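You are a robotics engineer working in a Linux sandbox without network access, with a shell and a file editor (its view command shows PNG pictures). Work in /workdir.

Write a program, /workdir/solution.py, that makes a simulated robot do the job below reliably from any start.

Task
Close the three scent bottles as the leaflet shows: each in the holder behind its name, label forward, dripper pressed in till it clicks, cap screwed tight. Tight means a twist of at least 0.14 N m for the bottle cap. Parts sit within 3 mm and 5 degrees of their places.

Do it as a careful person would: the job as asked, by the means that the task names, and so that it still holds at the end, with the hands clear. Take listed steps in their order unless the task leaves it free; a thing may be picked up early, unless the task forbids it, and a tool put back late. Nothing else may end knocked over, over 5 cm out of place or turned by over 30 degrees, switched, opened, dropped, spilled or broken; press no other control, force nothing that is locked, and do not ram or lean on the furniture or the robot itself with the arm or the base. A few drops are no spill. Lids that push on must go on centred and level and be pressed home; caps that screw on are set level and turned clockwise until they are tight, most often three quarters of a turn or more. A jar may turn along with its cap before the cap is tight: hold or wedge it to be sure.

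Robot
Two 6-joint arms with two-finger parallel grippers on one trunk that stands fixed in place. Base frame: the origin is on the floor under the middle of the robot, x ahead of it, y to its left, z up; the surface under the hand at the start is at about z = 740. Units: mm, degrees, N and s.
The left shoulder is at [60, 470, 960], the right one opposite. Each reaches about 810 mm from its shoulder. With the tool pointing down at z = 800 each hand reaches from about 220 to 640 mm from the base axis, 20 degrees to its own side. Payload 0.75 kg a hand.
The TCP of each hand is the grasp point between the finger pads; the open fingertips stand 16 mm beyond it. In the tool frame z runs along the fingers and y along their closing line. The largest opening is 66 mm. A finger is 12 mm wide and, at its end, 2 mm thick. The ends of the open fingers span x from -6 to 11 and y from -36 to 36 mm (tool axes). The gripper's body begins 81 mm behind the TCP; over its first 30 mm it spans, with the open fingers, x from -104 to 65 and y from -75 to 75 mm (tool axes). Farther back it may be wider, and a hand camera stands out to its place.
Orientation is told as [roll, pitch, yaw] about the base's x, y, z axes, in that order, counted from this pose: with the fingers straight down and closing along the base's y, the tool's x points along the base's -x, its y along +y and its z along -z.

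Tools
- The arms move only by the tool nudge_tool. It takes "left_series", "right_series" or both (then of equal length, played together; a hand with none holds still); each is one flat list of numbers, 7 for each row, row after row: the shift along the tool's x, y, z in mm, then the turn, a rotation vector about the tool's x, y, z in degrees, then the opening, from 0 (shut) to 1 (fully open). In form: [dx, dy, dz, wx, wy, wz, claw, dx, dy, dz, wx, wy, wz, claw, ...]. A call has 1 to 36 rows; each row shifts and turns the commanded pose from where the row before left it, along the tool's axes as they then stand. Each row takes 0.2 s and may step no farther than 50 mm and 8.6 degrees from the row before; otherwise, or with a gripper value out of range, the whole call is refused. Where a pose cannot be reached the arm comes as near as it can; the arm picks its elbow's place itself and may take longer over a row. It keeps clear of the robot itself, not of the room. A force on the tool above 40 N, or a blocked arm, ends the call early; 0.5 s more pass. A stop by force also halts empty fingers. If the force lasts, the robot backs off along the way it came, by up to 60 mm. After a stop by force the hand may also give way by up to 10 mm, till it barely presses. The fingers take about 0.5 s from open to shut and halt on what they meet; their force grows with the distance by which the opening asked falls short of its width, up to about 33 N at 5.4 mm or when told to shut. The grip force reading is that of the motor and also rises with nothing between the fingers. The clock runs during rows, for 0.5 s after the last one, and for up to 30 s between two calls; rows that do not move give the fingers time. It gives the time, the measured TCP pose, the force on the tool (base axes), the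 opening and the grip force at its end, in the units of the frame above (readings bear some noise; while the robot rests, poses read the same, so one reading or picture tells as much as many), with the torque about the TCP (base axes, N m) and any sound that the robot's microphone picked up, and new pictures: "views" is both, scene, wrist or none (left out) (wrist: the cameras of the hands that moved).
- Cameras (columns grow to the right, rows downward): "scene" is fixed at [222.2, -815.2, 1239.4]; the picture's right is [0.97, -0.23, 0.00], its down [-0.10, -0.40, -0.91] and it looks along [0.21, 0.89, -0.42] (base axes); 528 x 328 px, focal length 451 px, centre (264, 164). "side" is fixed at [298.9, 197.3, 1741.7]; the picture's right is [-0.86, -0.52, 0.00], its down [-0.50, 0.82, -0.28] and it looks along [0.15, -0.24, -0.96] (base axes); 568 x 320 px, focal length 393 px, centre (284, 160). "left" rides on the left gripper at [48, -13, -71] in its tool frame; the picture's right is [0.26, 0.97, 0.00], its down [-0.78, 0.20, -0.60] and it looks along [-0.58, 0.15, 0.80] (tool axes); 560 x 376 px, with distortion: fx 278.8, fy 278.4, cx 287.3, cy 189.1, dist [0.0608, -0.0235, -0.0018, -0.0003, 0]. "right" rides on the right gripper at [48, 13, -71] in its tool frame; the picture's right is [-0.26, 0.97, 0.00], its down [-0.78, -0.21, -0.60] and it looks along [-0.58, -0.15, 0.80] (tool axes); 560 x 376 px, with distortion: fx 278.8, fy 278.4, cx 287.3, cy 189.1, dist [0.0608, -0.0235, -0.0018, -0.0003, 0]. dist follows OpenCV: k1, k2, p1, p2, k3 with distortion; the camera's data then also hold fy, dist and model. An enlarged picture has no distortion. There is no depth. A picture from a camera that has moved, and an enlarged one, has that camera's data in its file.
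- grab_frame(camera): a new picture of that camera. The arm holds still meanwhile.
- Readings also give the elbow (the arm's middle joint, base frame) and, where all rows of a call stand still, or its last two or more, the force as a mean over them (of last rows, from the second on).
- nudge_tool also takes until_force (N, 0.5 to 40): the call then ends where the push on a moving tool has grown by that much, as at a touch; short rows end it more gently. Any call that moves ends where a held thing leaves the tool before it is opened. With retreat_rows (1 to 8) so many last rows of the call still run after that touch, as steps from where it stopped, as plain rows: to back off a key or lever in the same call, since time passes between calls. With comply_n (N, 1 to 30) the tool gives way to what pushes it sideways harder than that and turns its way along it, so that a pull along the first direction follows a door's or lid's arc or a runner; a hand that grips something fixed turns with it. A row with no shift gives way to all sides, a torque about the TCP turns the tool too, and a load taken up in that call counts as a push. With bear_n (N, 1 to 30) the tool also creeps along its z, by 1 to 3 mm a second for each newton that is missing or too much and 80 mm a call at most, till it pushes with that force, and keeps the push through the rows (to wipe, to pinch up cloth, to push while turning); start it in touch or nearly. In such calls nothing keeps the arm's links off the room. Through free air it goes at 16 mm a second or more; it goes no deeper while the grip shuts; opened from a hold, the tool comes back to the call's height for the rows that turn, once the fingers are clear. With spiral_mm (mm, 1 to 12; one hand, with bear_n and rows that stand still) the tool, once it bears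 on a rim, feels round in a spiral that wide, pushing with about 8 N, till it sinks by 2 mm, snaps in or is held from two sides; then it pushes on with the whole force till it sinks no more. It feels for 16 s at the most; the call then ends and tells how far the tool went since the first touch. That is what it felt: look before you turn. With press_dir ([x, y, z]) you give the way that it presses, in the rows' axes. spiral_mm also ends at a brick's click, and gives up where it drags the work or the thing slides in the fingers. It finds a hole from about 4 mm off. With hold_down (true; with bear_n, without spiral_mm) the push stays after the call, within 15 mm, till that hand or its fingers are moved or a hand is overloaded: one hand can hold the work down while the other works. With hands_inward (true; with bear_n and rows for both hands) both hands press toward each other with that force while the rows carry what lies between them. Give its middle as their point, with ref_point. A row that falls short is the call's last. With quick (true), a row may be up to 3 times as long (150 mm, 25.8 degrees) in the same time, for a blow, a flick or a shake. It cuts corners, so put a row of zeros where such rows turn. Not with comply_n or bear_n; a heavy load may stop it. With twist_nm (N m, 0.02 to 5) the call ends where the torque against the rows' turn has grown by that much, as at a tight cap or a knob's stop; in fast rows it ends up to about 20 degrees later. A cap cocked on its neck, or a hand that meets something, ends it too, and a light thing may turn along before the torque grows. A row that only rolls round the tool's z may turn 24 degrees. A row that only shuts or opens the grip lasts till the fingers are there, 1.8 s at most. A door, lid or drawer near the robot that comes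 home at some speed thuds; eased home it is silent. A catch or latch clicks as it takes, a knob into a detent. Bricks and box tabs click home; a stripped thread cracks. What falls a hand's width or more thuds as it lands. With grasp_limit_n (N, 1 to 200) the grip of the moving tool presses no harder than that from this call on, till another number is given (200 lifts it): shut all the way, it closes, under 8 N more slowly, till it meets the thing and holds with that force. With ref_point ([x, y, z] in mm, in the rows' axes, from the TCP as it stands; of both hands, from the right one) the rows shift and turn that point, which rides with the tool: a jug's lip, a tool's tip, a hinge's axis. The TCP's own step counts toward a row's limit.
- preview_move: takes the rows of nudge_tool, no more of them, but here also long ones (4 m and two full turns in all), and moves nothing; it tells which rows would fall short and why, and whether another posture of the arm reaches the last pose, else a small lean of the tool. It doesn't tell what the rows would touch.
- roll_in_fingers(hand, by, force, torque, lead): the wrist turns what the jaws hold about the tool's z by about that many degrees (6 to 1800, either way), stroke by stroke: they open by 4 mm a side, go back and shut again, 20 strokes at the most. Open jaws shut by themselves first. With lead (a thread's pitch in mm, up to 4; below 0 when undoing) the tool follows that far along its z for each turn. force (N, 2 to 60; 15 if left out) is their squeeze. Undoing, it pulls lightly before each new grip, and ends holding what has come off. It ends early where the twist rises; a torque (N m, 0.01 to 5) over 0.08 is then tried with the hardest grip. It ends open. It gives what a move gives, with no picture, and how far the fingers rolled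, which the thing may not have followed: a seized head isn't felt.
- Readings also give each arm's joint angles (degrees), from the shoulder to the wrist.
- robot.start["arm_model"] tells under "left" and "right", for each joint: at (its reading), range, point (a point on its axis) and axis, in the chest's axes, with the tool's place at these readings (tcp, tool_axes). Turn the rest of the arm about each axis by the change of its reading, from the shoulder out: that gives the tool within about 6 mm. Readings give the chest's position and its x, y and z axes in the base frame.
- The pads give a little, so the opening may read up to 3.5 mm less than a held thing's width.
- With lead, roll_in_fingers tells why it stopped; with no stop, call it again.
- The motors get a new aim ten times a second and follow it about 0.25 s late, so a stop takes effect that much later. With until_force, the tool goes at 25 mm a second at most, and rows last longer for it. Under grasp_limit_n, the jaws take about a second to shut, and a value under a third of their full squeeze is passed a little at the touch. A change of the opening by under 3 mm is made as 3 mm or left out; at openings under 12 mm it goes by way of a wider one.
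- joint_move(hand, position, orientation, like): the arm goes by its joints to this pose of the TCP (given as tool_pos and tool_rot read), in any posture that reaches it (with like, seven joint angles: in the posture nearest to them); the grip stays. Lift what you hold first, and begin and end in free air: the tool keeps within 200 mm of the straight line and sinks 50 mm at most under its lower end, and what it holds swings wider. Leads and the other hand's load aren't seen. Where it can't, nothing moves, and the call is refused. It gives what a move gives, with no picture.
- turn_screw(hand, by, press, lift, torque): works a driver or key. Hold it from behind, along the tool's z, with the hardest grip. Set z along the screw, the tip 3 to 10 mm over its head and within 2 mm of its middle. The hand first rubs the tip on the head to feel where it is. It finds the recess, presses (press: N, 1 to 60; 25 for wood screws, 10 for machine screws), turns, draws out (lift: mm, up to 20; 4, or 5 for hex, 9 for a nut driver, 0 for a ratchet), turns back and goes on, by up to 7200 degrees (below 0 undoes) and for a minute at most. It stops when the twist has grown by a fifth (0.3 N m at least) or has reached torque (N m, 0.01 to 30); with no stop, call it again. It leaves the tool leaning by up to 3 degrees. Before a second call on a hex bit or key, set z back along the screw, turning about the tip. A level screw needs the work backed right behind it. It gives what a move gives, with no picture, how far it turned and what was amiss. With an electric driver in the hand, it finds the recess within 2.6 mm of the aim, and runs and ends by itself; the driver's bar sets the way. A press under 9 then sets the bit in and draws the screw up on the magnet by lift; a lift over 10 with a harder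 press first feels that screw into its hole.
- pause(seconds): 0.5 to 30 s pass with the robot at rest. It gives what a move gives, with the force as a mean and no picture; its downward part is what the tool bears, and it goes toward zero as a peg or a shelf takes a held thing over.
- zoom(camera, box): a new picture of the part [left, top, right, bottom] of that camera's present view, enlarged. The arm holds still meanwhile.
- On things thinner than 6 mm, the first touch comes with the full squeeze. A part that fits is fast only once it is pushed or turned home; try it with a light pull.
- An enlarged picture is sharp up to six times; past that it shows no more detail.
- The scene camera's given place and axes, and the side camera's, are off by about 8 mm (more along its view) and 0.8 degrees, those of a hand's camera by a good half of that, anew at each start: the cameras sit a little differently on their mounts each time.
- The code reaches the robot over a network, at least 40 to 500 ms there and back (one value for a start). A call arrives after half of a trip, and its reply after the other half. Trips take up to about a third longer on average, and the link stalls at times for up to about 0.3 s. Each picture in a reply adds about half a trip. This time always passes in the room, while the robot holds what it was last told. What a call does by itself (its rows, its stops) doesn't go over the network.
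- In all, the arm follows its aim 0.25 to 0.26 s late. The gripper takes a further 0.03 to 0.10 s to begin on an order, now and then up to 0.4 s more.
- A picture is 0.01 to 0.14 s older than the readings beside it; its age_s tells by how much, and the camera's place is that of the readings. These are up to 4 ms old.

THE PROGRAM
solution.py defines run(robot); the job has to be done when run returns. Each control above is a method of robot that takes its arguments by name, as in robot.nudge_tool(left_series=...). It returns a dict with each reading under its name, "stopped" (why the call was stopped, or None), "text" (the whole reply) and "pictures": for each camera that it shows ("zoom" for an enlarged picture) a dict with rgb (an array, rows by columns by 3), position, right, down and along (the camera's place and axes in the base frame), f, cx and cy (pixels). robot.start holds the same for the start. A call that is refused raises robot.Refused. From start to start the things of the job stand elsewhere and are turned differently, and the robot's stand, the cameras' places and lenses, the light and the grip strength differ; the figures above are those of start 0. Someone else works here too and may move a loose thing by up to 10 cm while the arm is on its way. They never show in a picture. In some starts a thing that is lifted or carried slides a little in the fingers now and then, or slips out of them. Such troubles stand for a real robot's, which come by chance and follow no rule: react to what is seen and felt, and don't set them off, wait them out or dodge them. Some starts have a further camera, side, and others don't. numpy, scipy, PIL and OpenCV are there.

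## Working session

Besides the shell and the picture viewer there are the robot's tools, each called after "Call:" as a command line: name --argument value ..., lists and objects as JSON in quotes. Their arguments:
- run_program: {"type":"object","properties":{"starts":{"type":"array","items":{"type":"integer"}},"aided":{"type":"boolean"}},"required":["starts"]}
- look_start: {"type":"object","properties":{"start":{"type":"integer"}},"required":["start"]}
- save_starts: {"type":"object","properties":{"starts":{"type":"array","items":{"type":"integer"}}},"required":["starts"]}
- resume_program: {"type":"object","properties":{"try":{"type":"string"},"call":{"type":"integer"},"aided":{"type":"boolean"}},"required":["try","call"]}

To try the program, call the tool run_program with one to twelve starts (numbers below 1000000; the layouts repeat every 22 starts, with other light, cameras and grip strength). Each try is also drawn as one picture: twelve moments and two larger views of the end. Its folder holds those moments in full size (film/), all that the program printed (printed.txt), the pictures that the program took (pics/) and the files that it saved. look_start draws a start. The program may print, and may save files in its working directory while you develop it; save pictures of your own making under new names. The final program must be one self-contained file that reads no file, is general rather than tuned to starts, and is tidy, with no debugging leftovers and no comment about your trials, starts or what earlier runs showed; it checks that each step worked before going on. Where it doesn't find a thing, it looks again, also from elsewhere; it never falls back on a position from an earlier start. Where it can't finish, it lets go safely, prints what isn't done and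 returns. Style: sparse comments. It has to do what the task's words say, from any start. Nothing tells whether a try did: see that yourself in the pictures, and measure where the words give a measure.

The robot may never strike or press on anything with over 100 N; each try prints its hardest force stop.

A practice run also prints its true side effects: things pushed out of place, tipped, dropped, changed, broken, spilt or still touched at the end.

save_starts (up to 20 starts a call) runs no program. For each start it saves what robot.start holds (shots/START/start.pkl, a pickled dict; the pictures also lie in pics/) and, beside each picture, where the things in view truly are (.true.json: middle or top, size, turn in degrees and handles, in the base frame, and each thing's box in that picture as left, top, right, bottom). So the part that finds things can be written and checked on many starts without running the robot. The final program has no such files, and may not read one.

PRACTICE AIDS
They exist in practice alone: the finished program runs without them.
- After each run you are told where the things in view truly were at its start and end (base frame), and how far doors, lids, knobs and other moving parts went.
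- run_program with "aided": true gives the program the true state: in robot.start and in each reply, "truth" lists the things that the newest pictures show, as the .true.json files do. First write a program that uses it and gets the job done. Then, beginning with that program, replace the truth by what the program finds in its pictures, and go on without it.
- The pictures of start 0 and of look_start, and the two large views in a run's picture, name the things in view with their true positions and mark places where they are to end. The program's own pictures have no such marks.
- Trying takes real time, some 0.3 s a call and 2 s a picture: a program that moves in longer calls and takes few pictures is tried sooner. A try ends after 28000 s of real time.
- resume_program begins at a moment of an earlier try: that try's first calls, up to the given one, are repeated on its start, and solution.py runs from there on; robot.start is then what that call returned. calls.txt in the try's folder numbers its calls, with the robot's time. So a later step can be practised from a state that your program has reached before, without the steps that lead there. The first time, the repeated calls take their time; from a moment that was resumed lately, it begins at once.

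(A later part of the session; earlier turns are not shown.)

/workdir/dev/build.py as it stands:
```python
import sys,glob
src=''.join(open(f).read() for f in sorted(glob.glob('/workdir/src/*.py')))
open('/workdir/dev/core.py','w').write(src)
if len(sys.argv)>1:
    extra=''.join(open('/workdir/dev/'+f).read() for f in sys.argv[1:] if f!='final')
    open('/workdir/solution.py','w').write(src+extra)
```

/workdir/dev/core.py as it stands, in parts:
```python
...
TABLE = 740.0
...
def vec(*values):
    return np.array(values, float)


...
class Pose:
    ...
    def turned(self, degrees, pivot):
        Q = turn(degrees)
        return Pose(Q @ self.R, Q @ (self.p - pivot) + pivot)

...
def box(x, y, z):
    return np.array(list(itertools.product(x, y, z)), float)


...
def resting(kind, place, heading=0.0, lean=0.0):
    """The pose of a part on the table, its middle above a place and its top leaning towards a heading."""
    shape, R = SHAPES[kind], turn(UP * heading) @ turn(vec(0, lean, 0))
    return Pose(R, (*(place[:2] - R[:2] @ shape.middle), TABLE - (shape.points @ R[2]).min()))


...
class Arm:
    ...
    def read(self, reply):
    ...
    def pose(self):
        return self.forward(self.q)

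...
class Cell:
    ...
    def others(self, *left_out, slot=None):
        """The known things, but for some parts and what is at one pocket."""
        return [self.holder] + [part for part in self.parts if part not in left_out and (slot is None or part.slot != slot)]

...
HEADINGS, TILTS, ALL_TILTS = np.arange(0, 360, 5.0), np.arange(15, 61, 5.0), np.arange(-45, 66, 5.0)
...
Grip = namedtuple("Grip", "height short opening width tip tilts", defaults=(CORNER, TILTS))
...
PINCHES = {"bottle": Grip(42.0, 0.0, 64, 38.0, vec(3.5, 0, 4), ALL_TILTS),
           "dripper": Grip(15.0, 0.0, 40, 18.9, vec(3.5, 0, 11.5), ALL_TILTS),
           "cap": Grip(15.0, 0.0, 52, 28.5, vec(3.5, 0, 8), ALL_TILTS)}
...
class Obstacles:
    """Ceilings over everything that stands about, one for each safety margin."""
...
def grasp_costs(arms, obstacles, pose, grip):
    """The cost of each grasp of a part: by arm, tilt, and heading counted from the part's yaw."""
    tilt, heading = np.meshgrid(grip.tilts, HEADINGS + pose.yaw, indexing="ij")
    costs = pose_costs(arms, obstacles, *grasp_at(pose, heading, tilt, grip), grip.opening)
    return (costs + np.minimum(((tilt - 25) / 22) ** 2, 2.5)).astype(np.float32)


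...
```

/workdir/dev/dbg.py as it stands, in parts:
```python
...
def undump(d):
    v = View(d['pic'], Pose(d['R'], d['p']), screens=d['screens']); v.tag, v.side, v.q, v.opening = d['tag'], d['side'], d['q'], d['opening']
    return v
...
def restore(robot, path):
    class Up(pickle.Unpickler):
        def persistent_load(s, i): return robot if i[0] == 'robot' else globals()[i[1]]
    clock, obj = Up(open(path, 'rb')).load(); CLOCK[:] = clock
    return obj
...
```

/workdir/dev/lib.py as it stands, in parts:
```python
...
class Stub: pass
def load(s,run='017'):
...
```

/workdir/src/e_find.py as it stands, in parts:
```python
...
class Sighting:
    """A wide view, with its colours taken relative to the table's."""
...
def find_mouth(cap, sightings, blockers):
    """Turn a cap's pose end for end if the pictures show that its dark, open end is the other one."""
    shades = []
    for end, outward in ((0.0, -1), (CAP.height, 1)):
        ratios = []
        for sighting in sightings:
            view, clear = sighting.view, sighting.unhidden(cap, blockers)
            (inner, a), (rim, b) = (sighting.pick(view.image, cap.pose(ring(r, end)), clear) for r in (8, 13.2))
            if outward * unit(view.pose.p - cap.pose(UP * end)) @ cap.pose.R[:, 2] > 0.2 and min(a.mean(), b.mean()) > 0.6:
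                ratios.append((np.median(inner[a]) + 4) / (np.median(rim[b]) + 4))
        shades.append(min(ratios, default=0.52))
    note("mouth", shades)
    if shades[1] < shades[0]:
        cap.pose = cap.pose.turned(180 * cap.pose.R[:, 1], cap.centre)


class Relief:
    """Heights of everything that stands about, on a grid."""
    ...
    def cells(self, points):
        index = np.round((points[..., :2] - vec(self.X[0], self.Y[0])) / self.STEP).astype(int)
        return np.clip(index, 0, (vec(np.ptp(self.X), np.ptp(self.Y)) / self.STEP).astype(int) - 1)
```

```bash
cd /workdir && cat src/h_work.py; cat dev/dbg.py dev/full.py dev/slip.py
```

```text
# ---------------------------------------------------------------- the job

# How far above its seat a part is clear of what it goes into, and how far above it may rest when it is in.
ENTRY = {"bottle": HOLDER_HEIGHT - POCKET_FLOOR, "dripper": BOTTLE_HEIGHT - DRIPPER_HOME, "cap": 13.5}
RESTING = {"bottle": 3.5, "dripper": 6.0, "cap": 5.0}
NUDGES = vec((0, 0, 0), (0, 0, 0), (-1.2, 0, 0), (1.2, 0, 0), (0, 1.2, 0), (0, -1.2, 0))
FLANGE_TOP, ASTRIDE = 18.0, Grip(22.5, 0.5, 28, 12.0)
GRIP_FORCE, TIGHT_TWIST = 40, 0.26
BOTTLE_TOP = box((-24, 24), (-24, 24), (58, 130))


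class Worker:
    def __init__(self, cell):
        self.cell = cell

    # looking

    def look(self, arm, part, doubt):
        """Measure a part's place afresh; doubt is how far off (mm) it may be."""
        if part.slot is not None and part.kind != "bottle":
            return self.gauge(arm, part, doubt)
        view = arm.snap(part.surroundings(8 + doubt))
        before = part.pose
        part.loosen((0, 0, min(doubt, 4) * part.sided, doubt, doubt, min(doubt, 1.5)))
        spins = (0, -6, 6) if part.sided else (0,)
        shifts = box(*[(0, -1.3 * doubt, 1.3 * doubt)] * 2, (0,))
        starts = [before.turned(UP * spin, part.centre).shifted(shift) for spin in spins for shift in shifts]
        best_fit([view], part, starts, (doubt / 2 + 2, 2.5, 2, 1.5, 1, 1), self.cell.others(part))
        note("look", part.kind, desc(part.pose), "moved", part.pose.p - before.p, part.match, part.seen)
        shot([view], [part])
        if part.match < 0.45 or part.seen < 20:
            raise Trouble(f"a {part.kind} is not where it was")

    def gauge(self, arm, part, doubt):
        """Measure a dripper or cap together with the bottle that it sits on."""
        bottle = self.cell.placed("bottle", part.slot)
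        view = arm.snap(bottle.pose(BOTTLE_TOP))
        part.pose = standing(*bottle.pose(UP * self.height(part)), part.pose.yaw)
        camera, view.slack = view.pose, vec(0, 0, 0, 2, 2, 0)
        bottle.loosen((0, 0, 2, 0, 0, 0))
        part.loosen((1, 1, 0, 0.2, 0.2, 3))
        adjust([view], [part, bottle], (doubt + 2, 2.5, 1.5, 1, 0.7), self.cell.others(slot=part.slot))
        shot([view], [part, bottle])
        for body in self.cell.parts:
            if body.slot == part.slot:
                body.pose = body.pose.shifted(camera.p - view.pose.p)
        note("gauge", part.kind, self.height(part), desc(part.pose), camera.p - view.pose.p, part.match, part.seen, bottle.match)
        if part.match < 0.4:
            raise Trouble(f"a {part.kind} is not on its bottle")

    def height(self, part):
        return part.pose.p[2] - self.cell.placed("bottle", part.slot).pose.p[2]

    def check_grip(self, arm, bottle=None):
        """Measure how the held part sits in the fingers, and with it the bottle that it goes onto."""
        part = arm.held
        pose = arm.pose @ arm.grasp
        corners = pose(box(*zip(part.shape.points.min(0) - vec(12, 12, 16), part.shape.points.max(0) + 12)))
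        view = arm.snap(corners if bottle is None else np.vstack([corners, bottle.pose(BOTTLE_TOP)]))
        if abs(arm.opening - GRIPS[part.kind].width) > 3.5:
            raise Trouble(f"a {part.kind} is not in the fingers as it should be")
        tool, axes = arm.pose, turn(UP * arm.attitude[0])
        part.pose = tool @ arm.grasp
        part.loosen((0.5, 3, 1.5 * (part.kind == "bottle"), 2, 0.4, 2), arm.grasp.inv()(CORNER), axes)
        starts = [part.pose.turned(axes[:, 1] * swing, tool(CORNER)).shifted(axes @ slide)
                  for swing in (0, -6, 6, -14, 14) for slide in box((0, -4, 4), (0,), (0, -4, 4, -8, -12))]
        best_fit([view], part, starts, (3, 2, 1.5, 1, 0.7), self.cell.others(part))
        note("grip", part.kind, desc(part.pose), "slid", part.pose.p - arm.pose(arm.grasp.p), part.match, part.seen, arm.opening, arm.grip)
        if part.match < 0.5:
            shot([view], [part])
            raise Trouble(f"a {part.kind} has shifted in the fingers")
        swing = norm(turn_of((tool @ arm.grasp).R @ part.pose.R.T))
        arm.grasp = tool.inv() @ part.pose
        if swing > 10:
            raise Trouble(f"a {part.kind} has turned in the fingers")
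        if bottle:
            before = bottle.pose
            bottle.loosen((0, 0, 2, 2, 2, 0))
            adjust([view], [bottle], (4, 3, 2, 1.5, 1, 0.7), self.cell.others(bottle))
            note("  under it", bottle.pose.p, bottle.pose.p - before.p, bottle.match, bottle.seen)
            if bottle.match < 0.5:
                bottle.pose = before
        shot([view], [part] + [bottle] * bool(bottle))

    def label_agrees(self, move):
        """Read a bottle's label from close by before it goes to a pocket."""
        cell, arm, bottle = self.cell, move.arm, move.part
        cell.travel(arm, cell.aimed(arm, bottle.centre, move.heading, min(move.tilt, 30), TRAVEL_HEIGHT, (20, 0, 16)))
        arm.set_opening(MAX_OPENING)
        self.look(arm, bottle, 6)
        yaw = bottle.pose.yaw
        read_label(bottle, [Sighting(arm.snap(), cell.holder)], cell.others(bottle))
        same_face = abs(wrap(bottle.pose.yaw - yaw)) < 45
        bottle.doubtful = same_face and bottle.scent is None
        return same_face and bottle.scent == cell.order[move.slot]

    # handling

    def close_in(self, arm, part, heading, tilt, grip):
        """With the open fingers round a part, bring them to the grip's place."""
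        for _ in range(3):
            self.look(arm, part, 2)
            p, R = grasp_at(part.pose, heading, tilt, grip)
            shift, _ = arm.miss(Pose(R, p), grip.tip)
            level, height = (0.8, 0.5) if part.kind == "dripper" else (1.2, 1.0)
            if norm(shift[:2]) > 1.6 * level or abs(shift[2]) > 1.6 * height:
                arm.settle(Pose(R, p), grip.tip, level, height, 1.2)
            if norm(shift) < 3:
                break

    def reach(self, arm, part, heading, tilt, grip):
        """Bring the open fingers down round a part."""
        def target(above):
            p, R = grasp_at(part.pose.shifted(UP * above), heading, tilt, grip)
            return Pose(R, p)

        above = 16 + part.pose(part.shape.points)[:, 2].max() - target(0)(FINGER[:2])[:, 2].min()
        self.cell.travel(arm, target(above))
        arm.set_opening(grip.opening)
        self.look(arm, part, 6)
        if norm(arm.miss(target(above), grip.tip)[0][:2]) > 3:
            arm.move(target(above), 6)
        arm.move(target(1 if part.upright else 4), 6)
        self.close_in(arm, part, heading, tilt, grip)

    def take(self, move, grip):
        arm, part = move.arm, move.part
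        self.reach(arm, part, move.heading, move.tilt, grip)
        arm.set_opening(0, grasp_limit_n=GRIP_FORCE)
        if arm.opening < 8:
            raise Trouble(f"the fingers have missed a {part.kind}")
        grasp = arm.pose.inv() @ part.pose
        arm.held, arm.grasp = part, grasp.shifted(vec(0, -grasp(UP * grip.height)[1], 0))

    def carry(self, arm, goal):
        """Take the held part to a pose: low over the table if it is upright, else high over everything."""
        part, hold, now = arm.held, arm.grasp.inv(), arm.pose @ arm.grasp
        if max(now.lean, goal.lean) > 20:
            return arm.travel(goal @ hold, TRAVEL_HEIGHT - 20 + norm(arm.grasp(part.shape.points)).max())
        start = standing(*now.p, now.yaw)
        first, last = (wrap((pose @ hold).yaw + 45 * arm.sign) for pose in (start, goal))
        obstacles = Obstacles(self.cell.relief, self.cell.others(part))
        way = [arm.pulled_in(pose @ hold, 599) for pose in carry_way(arm, obstacles, start, goal, last - first, arm.opening)]
        arm.lift(way[0], 12)
        arm.check(arm.follow(way + arm.line(goal @ hold, 8, way[-1])))

    def hover(self, arm, goal, bottle=None):
        """Carry the held part to a pose in free air; again, if it has slid in the fingers on the way."""
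        for _ in range(3):
            before = arm.grasp
            self.carry(arm, goal)
            self.check_grip(arm, bottle)
            if norm(arm.grasp.p - before.p) < 4 and norm(turn_of(arm.grasp.R @ before.R.T)) < 4:
                break

    def release(self, arm, opening, push=2.0):
        arm.held = None
        arm.relax(push)
        arm.set_opening(opening)

    def set_down(self, arm, goal):
        part = arm.held
        self.hover(arm, goal.shifted(UP * 16))
        if arm.lower(goal @ arm.grasp.inv(), arm.grasp.p, 2.0, -8.0, 1.5) > 7:
            raise Trouble(f"something is in the way of a {part.kind}")
        part.pose = standing(*arm.pose(arm.grasp.p), goal.yaw)
        self.release(arm, GRIPS[part.kind].opening)
        self.look(arm, part, 3)
        part.doubtful = False

    def insert(self, arm, slot, yaw):
        """Bring the held part into its pocket or onto its bottle, till it rests there."""
        part, cell = arm.held, self.cell
        bottle, entry = cell.placed("bottle", slot), ENTRY[part.kind]

        def target(above, nudge=NUDGES[0]):
            shift = UP * above + turn(UP * arm.attitude[0]) @ nudge
            return standing(*(cell.seat(part.kind, slot).p + shift), yaw) @ arm.grasp.inv()

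        self.hover(arm, standing(*(cell.seat(part.kind, slot).p + UP * (entry + 16)), yaw), bottle)
        arm.lower(target(0), arm.grasp.p, entry, entry + 5)
        for attempt, nudge in enumerate(NUDGES):
            self.check_grip(arm, bottle)
            caught = part.kind == "cap" and attempt > 0 and bottle.match < 0.5
            if caught:
                gap = arm.lower(arm.pose.shifted(-UP * (entry + 5)), arm.grasp.p, -50)
            else:
                gap = arm.lower(target(0, nudge), arm.grasp.p, entry, tolerance=0.35 if part.kind == "dripper" else 0.5)
            note("inserted", part.kind, gap, caught)
            if caught or gap < RESTING[part.kind]:
                part.pose, part.slot = standing(*(cell.seat(part.kind, slot).p + UP * gap), yaw), slot
                return
            arm.lift(target(entry + 6), 4)
        raise Trouble(f"a {part.kind} would not go in")

    def transfer(self, move):
        arm, part = move.arm, move.part
        note("MOVE", part.kind, desc(part.pose), move.cost, arm.side, wrap(move.heading), move.tilt, desc(move.goal), move.slot)
        if part.kind == "bottle" and move.slot is not None and not self.label_agrees(move):
            return
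        self.take(move, GRIPS[part.kind])
        self.check_grip(arm)
        arm.lift(arm.pose.shifted(UP * 20), 6)
        self.check_grip(arm)
        if move.slot is None:
            return self.set_down(arm, move.goal)
        arm.clicked = False
        self.insert(arm, move.slot, move.goal.yaw)
        if part.kind == "dripper":
            return self.press(arm, part, (6, 9, 12, 15, 18))
        self.release(arm, GRIPS[part.kind].opening)
        if part.kind == "bottle":
            self.check_seated(arm, part)

    def turn_over(self, move):
        """Move a fallen part as planned, then look how everything has come to rest."""
        arm, grip = move.arm, PINCHES[move.part.kind]
        self.take(move, grip)
        self.carry(arm, move.goal.shifted(UP * 22) @ arm.grasp)
        gap = arm.lower(move.goal, grip.tip, 2.0, -10.0, 1.5)
        note("turned over", gap, arm.opening)
        self.release(arm, grip.opening, 0)
        self.cell.relief = None

    # making fast

    def check_seated(self, arm, bottle):
        self.look(arm, bottle, 3)
        off = self.cell.seat("bottle", bottle.slot).inv() @ bottle.pose
        note("seated", desc(off))
        if np.abs(off.p).max() > 3 or abs(off.yaw) > 5:
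            raise Trouble("a bottle does not sit in its pocket")
        bottle.pose, bottle.home = bottle.pose.shifted(-UP * off.p[2]), True

    def press(self, arm, dripper, forces):
        """Push the gripped dripper straight down, harder and harder, till it clicks."""
        start, q, sideways = arm.pose, arm.q + arm.band(arm.q)[1] * vec(0, 1, 1, 0, 0, 0), np.zeros(3)
        for force in forces:
            if arm.clicked or arm.send([q + arm.give(q, sideways - UP * force)], still=1):
                break
            sideways += vec(0.35, 0.35, 0) * arm.miss(start, CORNER)[0]
            note("press", force, -arm.miss(start, CORNER)[0], arm.force, arm.clicked)
        self.release(arm, 44, 6.0)
        arm.lift(arm.pose.shifted(UP * 10), 5)
        self.look(arm, dripper, 2)
        dripper.pushes += 1
        dripper.home = self.height(dripper) < DRIPPER_HOME + (2 if arm.clicked else 0.8 if dripper.pushes > 3 else -9)

    def press_again(self, dripper):
        """Press on the dripper's flange from above, with its nozzle between the fingertips."""
        obstacles = Obstacles(self.cell.relief, self.cell.others(slot=dripper.slot))
        a, t, g = cheapest(grasp_costs(self.cell.arms, obstacles, standing(*dripper.pose.p), ASTRIDE))
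        arm = self.cell.arms[a]
        self.reach(arm, dripper, HEADINGS[g], TILTS[t], ASTRIDE)
        arm.set_opening(ASTRIDE.width)
        arm.clicked = False
        p, R = grasp_at(dripper.pose, HEADINGS[g], TILTS[t], ASTRIDE._replace(height=FLANGE_TOP))
        gap = arm.lower(Pose(R, p), CORNER, 2.0, -3.0, 0.7)
        note("astride", gap, arm.opening)
        self.press(arm, dripper, (9, 12, 15, 18, 21, 24, 27, 30, 32, 34, 36) if gap > -2.3 else ())

    def stroke(self, arm, cap, length, free, careful):
        """Turn the gripped cap clockwise, step by step. Returns the most twist felt beyond that of free running."""
        start, angle, most, twist = arm.pose, 0.0, 0.0, 0.0
        low = self.height(cap) < CAP_TIGHT + 4
        while angle < length - 2 and most < TIGHT_TWIST:
            angles = angle + (3 if careful else 15 if not low else 8 if twist < 0.08 else 4) * vec(0.2, 0.4, 0.6, 0.8, 1)
            poses = [start.turned(-UP * a, cap.pose.p).shifted(-UP * THREAD_PITCH * a / 360) for a in angles]
            arm.check(arm.follow(poses, -UP * 4, learn=False))
            angle = angles[-1]
            felt = [torque for at, torque in free if abs(at - angle) <= 15]
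            twist = arm.torque[2] - (np.clip(np.median(felt), 0.05, 0.35) if felt else 0.15)
            most = max(most, twist)
            trace(arm.torque[2])
            if not low:
                free.append((angle, arm.torque[2]))
        note("stroke", self.height(cap), most, traced(), arm.opening, arm.grip, arm.pose(CORNER) - poses[-1](CORNER))
        return most

    def screw(self, cap):
        """Turn a cap stroke by stroke till the twist rises, twice, with the cap down on its bottle."""
        grip = GRIPS["cap"]
        arm, tilt, first, length = stroke_plan(self.cell, cap)
        self.reach(arm, cap, first, tilt, grip)
        free, firm, idle, lowest = [], 0, 0.0, self.height(cap)
        while idle < 450:
            angle = length if self.height(cap) > CAP_TIGHT + 2 else min(length, 45)
            arm.set_opening(0, grasp_limit_n=GRIP_FORCE)
            if abs(arm.opening - grip.width) > 3:
                raise Trouble("the cap is not between the fingers")
            twist = self.stroke(arm, cap, angle, free, firm > 0)
            self.release(arm, grip.opening, 0)
            turned = wrap(arm.attitude[0] - first)
            headings = first + turned * (1 - eased(int(abs(turned) / 6) + 2))
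            arm.check(arm.follow([Pose(R, p) for p, R in zip(*grasp_at(cap.pose, headings, tilt, grip))]))
            self.close_in(arm, cap, first, tilt, grip)
            idle, lowest = (0.0, self.height(cap)) if self.height(cap) < lowest - 0.5 else (idle + angle, lowest)
            firm += self.height(cap) < CAP_TIGHT + 3 and twist > (TIGHT_TWIST if idle < 200 else 0.17)
            if firm == 2:
                cap.home = True
                return
        raise Trouble("a cap does not go down on its thread")

    # the whole

    def step(self, kind):
        """Do the next thing for a kind of part."""
        parts = [part for part in self.cell.parts if part.kind == kind and not part.home]
        for part in parts:
            if part.slot is not None:
                return self.screw(part) if kind == "cap" else self.press_again(part)
        for part in parts:
            move = None if part.upright else plan_righting(self.cell, part)
            if move:
                return self.turn_over(move)
        self.transfer(Planner(self.cell, kind).next_move())

    def put_back(self, arm):
        """Stand the held part on a free spot, or else let it straight down till it rests on something."""
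        with suppress(Trouble):
            arm.lift(arm.pose.shifted(UP * 15), 5)
            self.check_grip(arm)
        for _ in range(2):
            with suppress(Trouble):
                self.hover(arm, easiest_spot(self.cell, arm).shifted(UP * 25))
                break
        if arm.opening > 4:
            bottom = (arm.pose @ arm.grasp)(arm.held.shape.points)[:, 2].min()
            arm.lower(arm.pose.shifted(UP * (TABLE - bottom)), CORNER, -50, -8.0)

    def let_go(self):
        """Put down whatever is held, and open the hands."""
        for arm in self.cell.arms:
            arm.read(self.cell.robot.pause(seconds=0.5))
            if arm.held and arm.held.slot is None and arm.opening > 4:
                with suppress(Trouble):
                    self.put_back(arm)
            if arm.claw < 0.3:
                self.release(arm, max(arm.opening + 15, 44), 0)

    def work(self, kind):
        """Make all parts of a kind fast. After any trouble, look round afresh."""
        cell, troubles = self.cell, 0
        for _ in range(40):
            if not cell.due(kind) or troubles > 7:
                return
            try:
                checkpoint(self)
                if cell.relief is None:
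                    cell.survey()
                self.step(kind)
            except Trouble as trouble:
                note("TROUBLE", trouble)
                print("Looking again:", trouble)
                self.let_go()
                troubles, cell.relief = troubles + 1, None


def report(cell):
    if cell.order is None:
        return print("Not done: the holder was not found.")
    undone = [f"{SCENTS[scent]} {kind}" for kind in KINDS for slot, scent in enumerate(cell.order) if not cell.done(kind, slot)]
    print("Not done: " + ", ".join(undone) if undone else "All three bottles are in the holder and closed.")


def run(robot):
    cell = Cell(robot)
    worker = Worker(cell)
    try:
        cell.prepare()
        for kind in KINDS:
            worker.work(kind)
    except Trouble as trouble:
        print("Stopped:", trouble)
    for arm in cell.arms:
        with suppress(Trouble):
            cell.park(arm)
    report(cell)
import pickle, time, traceback
np.set_printoptions(precision=2, suppress=True, linewidth=220)
REC = []
CLOCK = [0.0, 0]
LOG=[]
def note(*a):
    import io;f=io.StringIO();_note(f,*a);open('notes.txt','a').write(f.getvalue())
def _note(f,*a):
    print(f"[{CLOCK[0]:.0f}s #{CLOCK[1]}]", *[round(float(x), 2) if isinstance(x, (float, np.floating)) else x for x in a],file=f)
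class Tap:
    def __init__(s, robot):
        s._r = robot; s.start = robot.start; s.Refused = robot.Refused; s.truth = robot.start.get('truth')
    def __getattr__(s, name):
        f = getattr(s._r, name)
        def call(**kw):
            try: r = f(**kw)
            except s.Refused as e: note('REFUSED', name, e); raise
            CLOCK[1] += 1
            if 'time_s' in r: CLOCK[0] = r['time_s']
            if r.get('truth'): s.truth = r['truth']
            REC.append((name, kw, {k: v for k, v in r.items() if k != 'pictures'}, {c: {k: v for k, v in p.items() if k != 'rgb'} for c, p in (r.get('pictures') or {}).items()}))
            known = ('time_s', 'left_', 'right_', 'chest', 'left joints', 'right joints', 'taken', 'stops so far')
            extra = [l for l in r['text'].split('\n') if not l.startswith(known)]
            if extra and name not in ('zoom', 'grab_frame'): note('TEXT', name, extra)
            return r
        return call
def save(**kw):
    pickle.dump(dict(rec=REC, **kw), open('log.pkl', 'wb'))
def dump(v, tag=''):
    return dict(tag=tag, side=v.arm.side, q=v.q, opening=v.opening, R=v.pose.R, p=v.pose.p, screens=v.screens,
                pic=dict(rgb=v.rgb, f=v.focal[0], fy=v.focal[1], cx=v.centre[0], cy=v.centre[1], dist=v.dist))
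def undump(d):
    v = View(d['pic'], Pose(d['R'], d['p']), screens=d['screens']); v.tag, v.side, v.q, v.opening = d['tag'], d['side'], d['q'], d['opening']
    return v
def things(robot, name):
    out = {}
    for p in robot.start['truth'] if isinstance(robot.start['truth'], list) else []:
        if name in p['name']: out[tuple(p['centre'])] = p
    return list(out.values())
class Pk(pickle.Pickler):
    def persistent_id(s, o):
        if isinstance(o, Tap): return ('robot',)
        if isinstance(o, type) and o.__name__ in globals() and globals()[o.__name__] is o and o.__module__ == Pose.__module__: return ('class', o.__name__)
        for n in ('CAP', 'DRIPPER'):
            if o is globals()[n]: return ('class', n)
    def reducer_override(s, o):
        if type(o).__name__ == 'View':
            return (object.__new__, (type(o),), {k: v for k, v in o.__dict__.items() if k != 'image'})
        return NotImplemented
def checkpoint(obj):
    Pk(open(f'state{CLOCK[1]}.pkl', 'wb')).dump((CLOCK, obj)); note('CHECKPOINT')
def restore(robot, path):
    class Up(pickle.Unpickler):
        def persistent_load(s, i): return robot if i[0] == 'robot' else globals()[i[1]]
    clock, obj = Up(open(path, 'rb')).load(); CLOCK[:] = clock
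    return obj
View.__getattr__ = lambda s, n: s.__dict__.setdefault('image', cv2.GaussianBlur(s.rgb.astype(np.float32), (0, 0), 0.7)) if n == 'image' else object.__getattribute__(s, n)
def overlay(v,bodies,k=1):
    im=cv2.resize(np.ascontiguousarray(v.rgb),None,fx=k,fy=k,interpolation=cv2.INTER_CUBIC)
    for b in bodies:
        f=outline_samples(v,b,v.covers(bodies))
        if f is None: continue
        for u in v.project(f[0]): cv2.circle(im,tuple(np.round(((u+.5)*k-.5)*8).astype(int)),5,(0,255,255),-1,cv2.LINE_AA,3)
    return im
def shot(views,bodies,tag=''):
    ims=[overlay(v,bodies) for v in views]; h=max(i.shape[0] for i in ims)
    cv2.imwrite(f'v{CLOCK[1]:04d}{tag}.jpg',np.hstack([np.pad(i,((0,h-i.shape[0]),(0,0),(0,0))) for i in ims])[...,::-1],[1,90])
def truth(robot,name):
    return [(t['centre'],t['yaw'],t['tilt']) for t in robot.truth or [] if name in t['name']]
def desc(P): return f'{P.p.round(2)} yaw {P.yaw:.2f} lean {P.R[:2,2].__mul__(57.3).round(2)}'
KEPT=[]
def keep(S): KEPT.append([dump(s.view,'survey') for s in S])
TR=[]
def trace(x,f=None): TR.append(str(int(round(100*x))) if f is None else f'{x[0]:.1f},{x[1]:.1f},{-x[2]:.1f}/{f:.0f}')
def traced():
    t=' '.join(TR);TR.clear();return t
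_run=run
def run(robot):
    robot=Tap(robot)
    try: _run(robot)
    except Exception: print(traceback.format_exc()[-900:])
    print('end',CLOCK)
    save(kept=KEPT)
RNG=np.random.default_rng()
DROPS={'bottle':1,'dripper':1,'cap':1}
_follow=Arm.follow
_carry=Worker.carry
def follow_drop(self,poses,*a,**k):
    if not getattr(self,'drop',False) or len(poses)<16 or not self.held: return _follow(self,poses,*a,**k)
    self.drop=False
    n=int(RNG.integers(2,len(poses)));claw=self.claw
    real=self.robot.nudge_tool
    path=[self.q]
    for pose in poses[:n+1]: path.append(self.solve(pose,path[-1]))
    cmds=[q+(self.command-self.q) for q in path[1:]]
    cut=max(len(cmds)-4,0)
    if cut: self.send(cmds[:cut])
    def tap(**kw):
        s=kw[self.side+'_series']
        for i in range(max(len(s)//7-2,0),len(s)//7): s[7*i+6]=min((self.opening+14)/66,1)
        return real(**kw)
    self.robot.__dict__['nudge_tool']=tap
    try: self.send(cmds[cut:])
    finally: del self.robot.__dict__['nudge_tool']
    note('DROPPED',self.held.kind,n,len(poses),(self.pose@self.grasp).p)
    self.send([],still=5);self.lost_aim=True
    return 'the held thing left the tool (practice)'
def carry_drop(self,arm,*a,**k):
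    kind=arm.held.kind
    if DROPS[kind]>0 and RNG.random()<DROP_P: DROPS[kind]-=1;arm.drop=True
    return _carry(self,arm,*a,**k)
DROP_P=0.35
_hover=Worker.hover;FAULTS=[1]
def hover_fault(self,arm,goal,bottle=None):
    _hover(self,arm,goal,bottle)
    if FAULTS[0] and RNG.random()<0.1: FAULTS[0]=0;raise Trouble('practice fault')
Worker.hover=hover_fault
Arm.follow=follow_drop;Worker.carry=carry_drop
```

```bash
cd /workdir && cat dev/stat.py | head -60; python3 dev/stat.py 025; ls runs | tail -20; cat dev/lib.py; cat dev/fall4.py
```

```text
import sys,glob,re,numpy as np
for run in sorted(glob.glob(f'/workdir/runs/{sys.argv[1]}_start*')):
    L=open(run+'/notes.txt').read().split('\n');ev=[];prev=''
    tight=[];press=[]
    for i,l in enumerate(L):
        m=re.match(r'\[(\d+)s #(\d+)\] +(\S+)(.*)',l)
        if not m: continue
        n,k,r=m[2],m[3],m[4]
        if k=='grip':
            s=np.array(re.search(r'slid \[(.*?)\]',r)[1].split(),float);mt=float(re.search(r'slid \[.*?\] (\S+)',r)[1])
            if prev=='grip' and np.linalg.norm(s)>2 or mt<0.68: ev.append(f'#{n} slid {r.split()[0]} {s.round(1)} m{mt}')
            prev='grip'
        if k=='look': prev='look'
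        if k=='inserted':
            g=float(r.split()[1])
            if g>3.4: ev.append(f'#{n} {r.strip()}')
        if k=='TEXT' and 'heard: snap' not in r: ev.append(f'#{n} '+r[12:90])
        if k in('TROUBLE','astride','unsettled','joint_move'): ev.append(f'#{n} {k}{r[:50]}')
        if k=='press' and r.endswith('True'): press.append(r.split()[0])
        if k=='stroke' and float(r.split()[1])>0.17: tight.append(f'{float(r.split()[0]):.1f}:{r.split()[1]}')
    print(run[-7:],'moves',sum(' MOVE ' in l for l in L),'press',*press,'tight',*tight);print('    ','; '.join(ev))
tart110 moves 10 press 18 6 tight 81.8:0.2 81.6:0.3 81.7:0.3 82.2:0.19 81.8:0.29 81.5:0.27
     #131 TROUBLE the left arm was stopped: the held thing left the; #301 TROUBLE no bottle was found within reach; #359 TROUBLE no bottle was found within reach; #414 TROUBLE no bottle was found within reach; #469 TROUBLE no bottle was found within reach; #524 TROUBLE no bottle was found within reach; #579 TROUBLE no bottle was found within reach; #634 TROUBLE no bottle was found within reach; #770 ['heard: thud']; #771 TROUBLE the right arm was stopped: the held thing left th; #1171 TROUBLE a cap is not where it was; #1254 ['heard: thud']; #1255 TROUBLE the right arm was stopped: the held thing left th
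tart111 moves 12 press 6 15 15 tight 82.4:0.18 81.9:0.39 81.8:0.26 81.9:0.26 81.9:0.3 81.7:0.27 81.7:0.45 82.1:0.22 81.4:0.57 81.4:0.56
     #395 TROUBLE the right arm was stopped: the held thing left th; #779 TROUBLE practice fault
tart112 moves 10 press 9 9 tight 81.7:0.28 81.5:0.53 81.8:0.34 81.3:0.55
     #187 TROUBLE the left arm was stopped: the held thing left the; #630 ['heard: thud']; #631 ['heard: thud, thud']; #631 TROUBLE the left arm was stopped: the held thing left the; #782 TROUBLE no dripper was found within reach; #857 TROUBLE no dripper was found within reach; #951 TROUBLE no dripper was found within reach; #1024 TROUBLE no dripper was found within reach; #1106 TROUBLE no dripper was found within reach; #1197 TROUBLE no dripper was found within reach; #1270 TROUBLE no dripper was found within reach; #1580 slid cap [-0.4 -0.2 -3.2] m1.0; #1580 TROUBLE practice fault
tart113 moves 13 press 6 12 15 tight 82.3:0.41 82.2:0.52 82.0:0.27 81.8:0.29 81.3:0.27 81.5:0.29
     #281 TROUBLE the right arm was stopped: the held thing left th; #639 ['heard: thud']; #640 TROUBLE the left arm was stopped: the held thing left the; #1203 ['heard: thud']; #1204 TROUBLE the right arm was stopped: the held thing left th
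tart114 moves 11 press 12 15 12 tight 81.6:0.26 81.4:0.46 81.1:0.29 82.0:0.18 81.5:0.29 81.3:0.27 82.4:0.28 81.9:0.28
     #128 TROUBLE the left arm was stopped: the held thing left the; #500 TROUBLE practice fault
tart115 moves 10 press 6 9 tight 82.5:0.2 82.1:0.29 81.9:0.31 81.8:0.4 81.6:0.53
     #282 ['stopped in row 5 (right hand): the held thing left the tool; the commanded p; #282 TROUBLE the right arm was stopped: stopped in row 5 (righ; #461 TROUBLE the right arm was stopped: the held thing left th; #519 TROUBLE no bottle was found within reach; #574 TROUBLE no bottle was found within reach; #629 TROUBLE no bottle was found within reach; #684 TROUBLE no bottle was found within reach; #739 TROUBLE no bottle was found within reach; #794 TROUBLE no bottle was found within reach; #1188 ['heard: thud']; #1189 TROUBLE the right arm was stopped: the held thing left th
021_start77
022_start88
022_start89
022_start90
022_start91
022_start92
022_start93
022_start94
022_start95
023_start96
023_start97
023_start98
023_start99
024_start99
025_start110
025_start111
025_start112
025_start113
025_start114
025_start115
import sys,pickle,time
sys.path.insert(0,'/workdir/dev')
exec(open('/workdir/dev/core.py').read()); exec(open('/workdir/dev/dbg.py').read())
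from mont import mont
def show(ims,cols,scale=1,out='/tmp/m.png'): cv2.imwrite(out,mont([i[...,::-1] for i in ims],cols,scale))
class Stub: pass
def load(s,run='017'):
    L=pickle.load(open(f'/workdir/runs/{run}_start{s}/log.pkl','rb'))
    c=restore(Stub(),f'/workdir/runs/{run}_start{s}/state81.pkl')
    c.holder.shape=holder_shape(c.order);vs=[undump(d) for d in L['views']]
    for v in vs: v.arm=c.arms[v.side=='right']
    import os
    if os.path.exists(f'/workdir/runs/{run}_start{s}/recal.pkl'):
        E,R,p=pickle.load(open(f'/workdir/runs/{run}_start{s}/recal.pkl','rb'));c.holder.pose=Pose(R,p)
        for a,e in zip(c.arms,E): a.set_error(e)
        for v in vs:
            t=v.arm.forward(v.q);v.pose=t@v.arm.camera;v.screens=[t(x) for x in finger_parts(v.opening)]
    T={(t['name'],tuple(np.round(np.array(t['centre'])/8))):t for t in L['truth']}
    return c,vs,L,list(T.values())
__name__='x';exec(open('/workdir/dev/fall1.py').read())
for run in RUNS:
    note=lambda *a:None
    cell,S,T,L=case(run);y=cell.holder.pose.p[1];print(run)
    for kind in KINDS:
        n=3-sum(p.kind==kind for p in cell.parts)
        if n: cell.parts+=find_parts(kind,n,S,(225,730),(y-500,y+500),cell.others(),True)[:n]
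    for p in cell.parts:
        for t in T:
            if p.kind in t['name'].split()[-1] and norm(p.centre[:2]-t['centre'][:2])<14 and t['tilt'] in(142,180,123): p.pose=resting(p.kind,p.centre,10,142 if t['tilt']==142 else 180)
    cell.relief=Relief(S,cell.others())
    Pk(open(f'/tmp/cell_{run}.pkl','wb')).dump((CLOCK,cell)) if False else None
    note=lambda *a:print('  ',*[round(float(x),1) if isinstance(x,(float,np.floating)) else x.round() if isinstance(x,np.ndarray) else x for x in a],round(time.time()-t0))
    for p in cell.parts:
        t0=time.time()
        if not p.upright: plan_righting(cell,p)
```

```bash
cd /workdir && ls runs/025_start115 | grep -v jpg; grep -n "righting\|TROUBLE\|DROPPED\|MOVE\|inspect\|CHECKPOINT\|TEXT" runs/025_start115/notes.txt | cut -c1-230 | head -70
```

```text
calls.txt
film
film.png
log.pkl
notes.txt
pics
printed.txt
solution.py
state1161.pkl
state1194.pkl
state1303.pkl
state1412.pkl
state1525.pkl
state155.pkl
state210.pkl
state246.pkl
state287.pkl
state380.pkl
state466.pkl
state521.pkl
state576.pkl
state631.pkl
state686.pkl
state741.pkl
state796.pkl
state82.pkl
state892.pkl
state957.pkl
state999.pkl
2:[89s #82] CHECKPOINT
12:[129s #107] MOVE bottle [423.96   6.91 739.79] yaw 20.01 lean [0. 0.] 0.31 left -4.99 30.0 [539.11  41.46 748.5 ] yaw 0.12 lean [0. 0.] 0
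26:[198s #155] CHECKPOINT
27:[198s #155] MOVE bottle [438.86  81.27 740.13] yaw -22.17 lean [0. 0.] 0.66 right 57.83 35.0 [ 539.42 -102.54  748.5 ] yaw 0.12 lean [0. 0.] 2
42:[262s #210] CHECKPOINT
43:[262s #210] MOVE bottle [557.98 208.53 741.39] yaw -131.46 lean [0. 0.] 4.38 left -86.46 25.0 [415.    39.46 740.  ] yaw -30.00 lean [0. 0.] None
51:[312s #246] CHECKPOINT
52:[312s #246] MOVE bottle [414.57  39.75 737.91] yaw -31.35 lean [0. 0.] 0.65 right 33.65 30.0 [539.26 -30.54 748.5 ] yaw 0.12 lean [0. 0.] 1
61:[355s #282] TEXT nudge_tool ['stopped in row 5 (right hand): the held thing left the tool; the commanded pose is now the measured one']
62:[355s #282] TROUBLE the right arm was stopped: stopped in row 5 (right hand): the held thing left the tool; the commanded pose is now the measured one
63:[360s #287] CHECKPOINT
66:[465s #343] inspect bottle [418.64 126.16 757.  ] 90.0 101.07 0.83 428
71:[465s #343] righting bottle [418.64 126.16 757.  ] 90.0 101.07 cost 5.6 left 0.0 -35.0 -> [415.    74.46 740.  ] 35.0 55.0 0
78:[532s #380] CHECKPOINT
81:[627s #436] inspect bottle [417.48  73.98 784.28] 0.0 34.28 0.81 386
87:[627s #436] MOVE bottle [417.48  73.98 736.28] yaw -55.72 lean [0. 0.] 1.52 right 19.28 40.0 [539.26 -30.54 748.5 ] yaw 0.12 lean [0. 0.] 1
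96:[666s #460] DROPPED bottle 5 19 [439.02  47.38 795.46]
97:[667s #461] TROUBLE the right arm was stopped: the held thing left the tool (practice)
98:[672s #466] CHECKPOINT
101:[772s #519] inspect bottle [482.32  98.68 757.8 ] 90.0 26.15 0.77 398
106:[772s #519] righting bottle [482.32  98.68 757.8 ] 90.0 26.15 cost inf left 0.0 -45.0 -> [ 310.   -275.54  740.  ] 0.0 -45.0 -90
107:[772s #519] TROUBLE no bottle was found within reach
108:[787s #521] CHECKPOINT
111:[890s #574] inspect bottle [482.43  98.76 757.66] 90.0 26.26 0.78 397
116:[890s #574] righting bottle [482.43  98.76 757.66] 90.0 26.26 cost inf left 0.0 -45.0 -> [ 310.   -275.54  740.  ] 0.0 -45.0 -90
117:[890s #574] TROUBLE no bottle was found within reach
118:[905s #576] CHECKPOINT
121:[1006s #629] inspect bottle [482.2   98.73 757.61] 90.0 26.23 0.76 399
126:[1006s #629] righting bottle [482.2   98.73 757.61] 90.0 26.23 cost inf left 0.0 -45.0 -> [ 310.   -275.54  740.  ] 0.0 -45.0 -90
127:[1006s #629] TROUBLE no bottle was found within reach
128:[1020s #631] CHECKPOINT
131:[1116s #684] inspect bottle [482.39  98.79 757.89] 90.0 26.21 0.78 400
136:[1116s #684] righting bottle [482.39  98.79 757.89] 90.0 26.21 cost inf left 0.0 -45.0 -> [ 310.   -275.54  740.  ] 0.0 -45.0 -90
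137:[1116s #684] TROUBLE no bottle was found within reach
138:[1128s #686] CHECKPOINT
141:[1224s #739] inspect bottle [482.25  98.79 757.85] 90.0 26.24 0.77 402
146:[1224s #739] righting bottle [482.25  98.79 757.85] 90.0 26.24 cost inf left 0.0 -45.0 -> [ 310.   -275.54  740.  ] 0.0 -45.0 -90
147:[1224s #739] TROUBLE no bottle was found within reach
148:[1236s #741] CHECKPOINT
151:[1332s #794] inspect bottle [482.2   98.77 757.78] 90.0 26.25 0.77 402
156:[1332s #794] righting bottle [482.2   98.77 757.78] 90.0 26.25 cost inf left 0.0 -45.0 -> [ 310.   -275.54  740.  ] 0.0 -45.0 -90
157:[1332s #794] TROUBLE no bottle was found within reach
158:[1345s #796] CHECKPOINT
161:[1442s #849] inspect bottle [482.51  98.84 757.74] 90.0 26.23 0.76 405
166:[1442s #849] MOVE dripper [ 456.82 -138.21  740.32] yaw 0.00 lean [0. 0.] 0.12 right 5.0 25.0 [ 539.04 -103.05  832.5 ] yaw 20.00 lean [0. 0.] 2
180:[1491s #886] TEXT nudge_tool ['heard: snap']
184:[1497s #892] CHECKPOINT
185:[1497s #892] MOVE dripper [407.   -78.1  739.43] yaw 0.00 lean [0. 0.] 0.42 left -45.0 30.0 [539.14  41.42 832.5 ] yaw 5.00 lean [0. 0.] 0
200:[1568s #952] TEXT nudge_tool ['heard: snap']
203:[1573s #957] CHECKPOINT
204:[1573s #957] MOVE cap [ 588.13 -191.49  741.25] yaw 0.00 lean [0. 0.] 0.3 right 60.0 25.0 [ 538.24 -102.61  837.3 ] yaw -35.00 lean [0. 0.] 2
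217:[1626s #999] CHECKPOINT
249:[1858s #1161] CHECKPOINT
250:[1858s #1161] MOVE cap [ 520.08 -223.44  741.  ] yaw 0.00 lean [0. 0.] 3.12 right -25.0 45.0 [537.73  41.75 837.3 ] yaw 60.00 lean [0. 0.] 0
257:[1894s #1188] TEXT nudge_tool ['heard: thud']
258:[1894s #1188] DROPPED cap 13 16 [ 517.58 -224.52  866.81]
259:[1896s #1189] TROUBLE the right arm was stopped: the held thing left the tool (practice)
260:[1901s #1194] CHECKPOINT
263:[2007s #1248] inspect bottle [482.2   98.75 757.75] 90.0 26.23 0.75 399
268:[2028s #1258] inspect cap [ 449.79 -306.04  753.39] 0.0 0.0 0.97 236
270:[2044s #1267] inspect cap [ 493.24 -244.65  754.22] 180.0 0.0 0.97 234
271:[2044s #1267] righting cap [ 493.24 -244.65  754.22] 180.0 0.0 cost 21.89 right 310.0 50.0 -> [ 415.   -205.54  740.  ] 150.0 -40.0 -90
278:[2113s #1303] CHECKPOINT
281:[2218s #1358] inspect bottle [482.38  98.72 757.63] 90.0 26.28 0.77 400
286:[2247s #1368] inspect cap [ 415.86 -201.44  751.54] 90.0 -28.85 0.87 260
287:[2247s #1368] righting cap [ 415.86 -201.44  751.54] 90.0 -28.85 cost 5.85 right 0.0 -40.0 -> [415.   -30.54 740.  ] 340.0 50.0 0
294:[2321s #1412] CHECKPOINT
297:[2432s #1467] inspect bottle [482.3   98.84 757.88] 90.0 26.3 0.77 400
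302:[2454s #1477] inspect cap [416.73 -29.25 751.91] 0.0 0.0 0.96 246
303:[2454s #1477] MOVE cap [ 448.63 -305.91  739.64] yaw 0.00 lean [0. 0.] 2.86 right -50.0 40.0 [537.73  41.75 837.3 ] yaw 95.00 lean [0. 0.] 0
```

```bash
cd /workdir && grep -n "righting\|TROUBLE\|DROPPED\|MOVE\|inspect\|mouth\|turned over\|TEXT" runs/025_start113/notes.txt | cut -c1-230 | tail -32; cat dev/fall1.py
```

```text
164:[1296s #785] righting dripper [345.48  45.66 747.29] 73.0 44.3 cost 3.07 left 0.0 -40.0 -> [380.    40.81 740.  ] 355.0 35.0 0
170:[1359s #815] turned over -1.55 19.2
175:[1463s #873] inspect dripper [383.25  38.34 750.14] 0.0 0.0 0.97 162
178:[1463s #873] MOVE dripper [383.25  38.34 738.14] yaw 0.00 lean [0. 0.] 0.25 left 0.0 30.0 [542.41  43.01 832.5 ] yaw -40.00 lean [0. 0.] 0
195:[1527s #922] TEXT nudge_tool ['heard: snap']
200:[1533s #928] MOVE dripper [ 424.09 -161.8   739.84] yaw 0.00 lean [0. 0.] 0.68 right 95.0 35.0 [542.7  -28.31 832.5 ] yaw -35.00 lean [0. 0.] 1
219:[1610s #986] TEXT nudge_tool ['heard: snap']
224:[1616s #992] MOVE cap [ 575.51 -265.39  740.91] yaw 0.00 lean [0. 0.] 0.35 right -10.0 25.0 [ 540.85 -101.53  837.3 ] yaw 40.00 lean [0. 0.] 2
268:[1919s #1187] MOVE cap [ 603.35 -186.15  741.46] yaw 0.00 lean [0. 0.] 2.04 right 65.0 30.0 [541.75 -30.51 837.3 ] yaw -10.00 lean [0. 0.] 1
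273:[1946s #1203] TEXT nudge_tool ['heard: thud']
274:[1946s #1203] DROPPED cap 15 16 [ 599.79 -189.64  870.49]
275:[1948s #1204] TROUBLE the right arm was stopped: the held thing left the tool (practice)
280:[2050s #1264] mouth [0.52, np.float32(0.18328342)]
281:[2050s #1264] inspect cap [ 460.48 -112.82  753.41] 180.0 0.0 0.94 241
282:[2050s #1264] righting cap [ 460.48 -112.82  753.41] 180.0 0.0 cost 21.65 right 175.0 -40.0 -> [380.   -99.19 740.  ] 125.0 50.0 90
288:[2115s #1294] turned over -2.73 28.6
293:[2226s #1352] mouth [np.float32(0.9805415), np.float32(0.19256707)]
294:[2226s #1352] inspect cap [380.44 -99.06 752.63] 90.0 -53.7 0.99 249
295:[2226s #1352] righting cap [380.44 -99.06 752.63] 90.0 -53.7 cost 4.35 right 0.0 -40.0 -> [415.   -29.19 740.  ] 340.0 50.0 0
301:[2293s #1382] turned over -2.75 28.3
306:[2400s #1440] mouth [0.52, np.float32(0.14011703)]
307:[2400s #1440] inspect cap [416.24 -26.58 752.51] 180.0 0.0 0.96 250
308:[2400s #1440] righting cap [416.24 -26.58 752.51] 180.0 0.0 cost 20.5 left 0.0 50.0 -> [415.   215.81 740.  ] 40.0 -40.0 -90
314:[2467s #1468] turned over -1.29 28.8
319:[2580s #1526] mouth [0.52, np.float32(0.963529)]
320:[2580s #1526] inspect cap [415.26 216.91 752.61] 90.0 -140.39 0.96 264
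321:[2580s #1526] righting cap [415.26 216.91 752.61] 90.0 -140.39 cost 4.37 left 0.0 -40.0 -> [485.   180.81 740.  ] 45.0 50.0 0
325:[2654s #1555] turned over -1.09 28.8
330:[2760s #1614] mouth [0.52, np.float32(0.9982306)]
331:[2760s #1614] inspect cap [487.58 178.17 752.51] 0.0 0.0 0.94 250
332:[2760s #1614] MOVE cap [487.58 178.17 737.61] yaw 0.00 lean [0. 0.] 0.27 left 20.0 30.0 [542.04  43.8  837.3 ] yaw -60.00 lean [0. 0.] 0
381:[3078s #1829] MOVE cap [ 528.33 -255.93  740.37] yaw 0.00 lean [0. 0.] 0.85 right -25.0 30.0 [541.75 -30.51 837.3 ] yaw 80.00 lean [0. 0.] 1
exec(open('/workdir/dev/lib.py').read())
import glob
note=lambda *a:None
def case(run):
    L=pickle.load(open(f'/workdir/runs/{run}/log.pkl','rb'))
    st=sorted(glob.glob(f'/workdir/runs/{run}/state*.pkl'),key=lambda s:int(s.split('state')[-1][:-4]))[-1]
    cell=restore(Stub(),st).cell
    views=L['kept'][-2] if run.startswith('022') else L['kept'][-1]
    S=[Sighting(undump(d),cell.holder) for d in views]
    T={}
    for n,kw,r,p in L['rec'][-110:] if run.startswith('022') else L['rec'][-45:]:
        for t in r.get('truth') or []:
            if t['name'] in('dripper','bottle cap') or t['name'].endswith('scent bottle'):
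                for k in [k for k in T if k[0]==t['name'] and norm(vec(*k[1])-t['centre'])<9]: del T[k]
                T[t['name'],tuple(t['centre'])]=t
    cell.parts=[p for p in cell.parts if p.home]
    T=[t for t in T.values() if t['centre'][2]<758 or 'scent' in t['name'] and t['centre'][2]<790]
    return cell,S,T,L
RUNS=[f'022_start{s}' for s in (88,89,90,91,92,93,95)]+['023_start99']
if __name__=='__main__':
  for run in RUNS:
    cell,S,T,L=case(run);y=cell.holder.pose.p[1];print(run,len(S))
    for kind,hs,rad in (('bottle',(12,28),17),('dripper',(12,),9),('cap',(8,22),14)):
        spots=[s for s in hot_spots(S[:8],kind,hs,rad,(225,750),(y-440,y+440)) if not any(b.covers(s,rad/2) for b in cell.others())]
        for t in T:
            if kind in t['name'].split()[-1]:
                d=[norm(s-t['centre'][:2]) for s in spots];print('  ',kind,t['centre'],t['tilt'],'rank',int(np.argmin(d)),'of',len(d),'dist',round(min(d)))
```

```bash
cd /workdir && python3 - <<'E'
s=open('src/e_find.py').read()
s=s.replace("cap.pose.turned(180 * cap.pose.R[:, 1], cap.centre)","cap.pose.turned(180 * cap.pose.R[:, 0], cap.centre)")
open('src/e_find.py','w').write(s)
E
python3 dev/build.py; cat > dev/mc1.py <<'E'
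exec(open('/workdir/dev/lib.py').read())
note=lambda *a:None
rng=np.random.default_rng(0)
G=PINCHES['bottle']
V={'std':G,'54':G._replace(opening=54),'60':G._replace(opening=54,height=60),'16':G._replace(opening=54,height=16),'neck':Grip(90,0,36,20.5,vec(3.5,0,8),ALL_TILTS)}
for st in ('025_start115/state521','025_start110/state82','025_start113/state82','023_start99/state82'):
    import glob
    f=f'/workdir/runs/{st}.pkl'
    fs=sorted(glob.glob(f.rsplit('/',1)[0]+'/state*.pkl'),key=lambda s:int(s.split('state')[-1][:-4]))
    if st.endswith('82'): f=fs[1]
    cell=restore(Stub(),f).cell
    if cell.relief is None:
        L=pickle.load(open(f.rsplit('/',1)[0]+'/log.pkl','rb'));cell.relief=Relief([Sighting(undump(d),cell.holder) for d in L['kept'][0]],cell.others())
        cell.relief.heights[cell.relief.heights<839]=TABLE
    loose=[p for p in cell.parts if p.kind=='bottle' and not p.home][:1]
    ob=Obstacles(cell.relief,cell.others(*loose));res=[]
    while len(res)<150:
        pl=vec(rng.uniform(340,660),cell.holder.pose.p[1]+rng.uniform(-220,220),0);P=resting('bottle',pl,rng.uniform(0,360),90)
        pts=P(box((-16,0,16),(-16,0,16),(4,20,37,54,70)))
        i,j=np.moveaxis(ob.cells(pts),-1,0)
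        if (ob.ceilings[i,j,0]>TABLE+5).any(): continue
        row=[]
        for n,g in V.items():
            c=grasp_costs(cell.arms,ob,P,g)
            a=c[:,:,[0,1,2,3,-1,-2,-3]];b=c[:,:,33:40]
            if n=='neck': a=a[:,g.tilts<=10];b=b[:,g.tilts>=-10]
            row.append(min(a.min(),b.min())<np.inf)
        res.append(row+[pl[0]])
    res=np.array(res);near=res[:,-1]<575;r=res[:,:-1]>0
    print(st,'near',near.sum(),'each',r[near].mean(0),'cum',np.maximum.accumulate(r[near],1).mean(0),'std+neck',(r[near,0]|r[near,4]).mean(),'far cum',np.maximum.accumulate(r[~near],1).mean(0))
E
time python3 dev/mc1.py
```

```text
025_start115/state521 near 97 each [0.92 0.93 0.92 0.93 0.91] cum [0.92 0.93 0.95 0.96 0.97] std+neck 0.9587628865979382 far cum [0.34 0.36 0.36 0.4  0.43]
025_start110/state82 near 85 each [0.82 0.84 0.85 0.92 0.78] cum [0.82 0.84 0.88 0.96 0.98] std+neck 0.9529411764705882 far cum [0.29 0.32 0.35 0.49 0.54]
025_start113/state82 near 114 each [0.93 0.95 0.95 0.94 0.86] cum [0.93 0.95 0.98 1.   1.  ] std+neck 0.9912280701754386 far cum [0.14 0.14 0.14 0.19 0.19]
023_start99/state82 near 96 each [0.89 0.92 0.95 0.86 0.88] cum [0.89 0.92 0.96 0.98 1.  ] std+neck 0.96875 far cum [0.28 0.31 0.39 0.39 0.43]
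real	2m22.334s
user	2m17.718s
sys	0m3.861s
```

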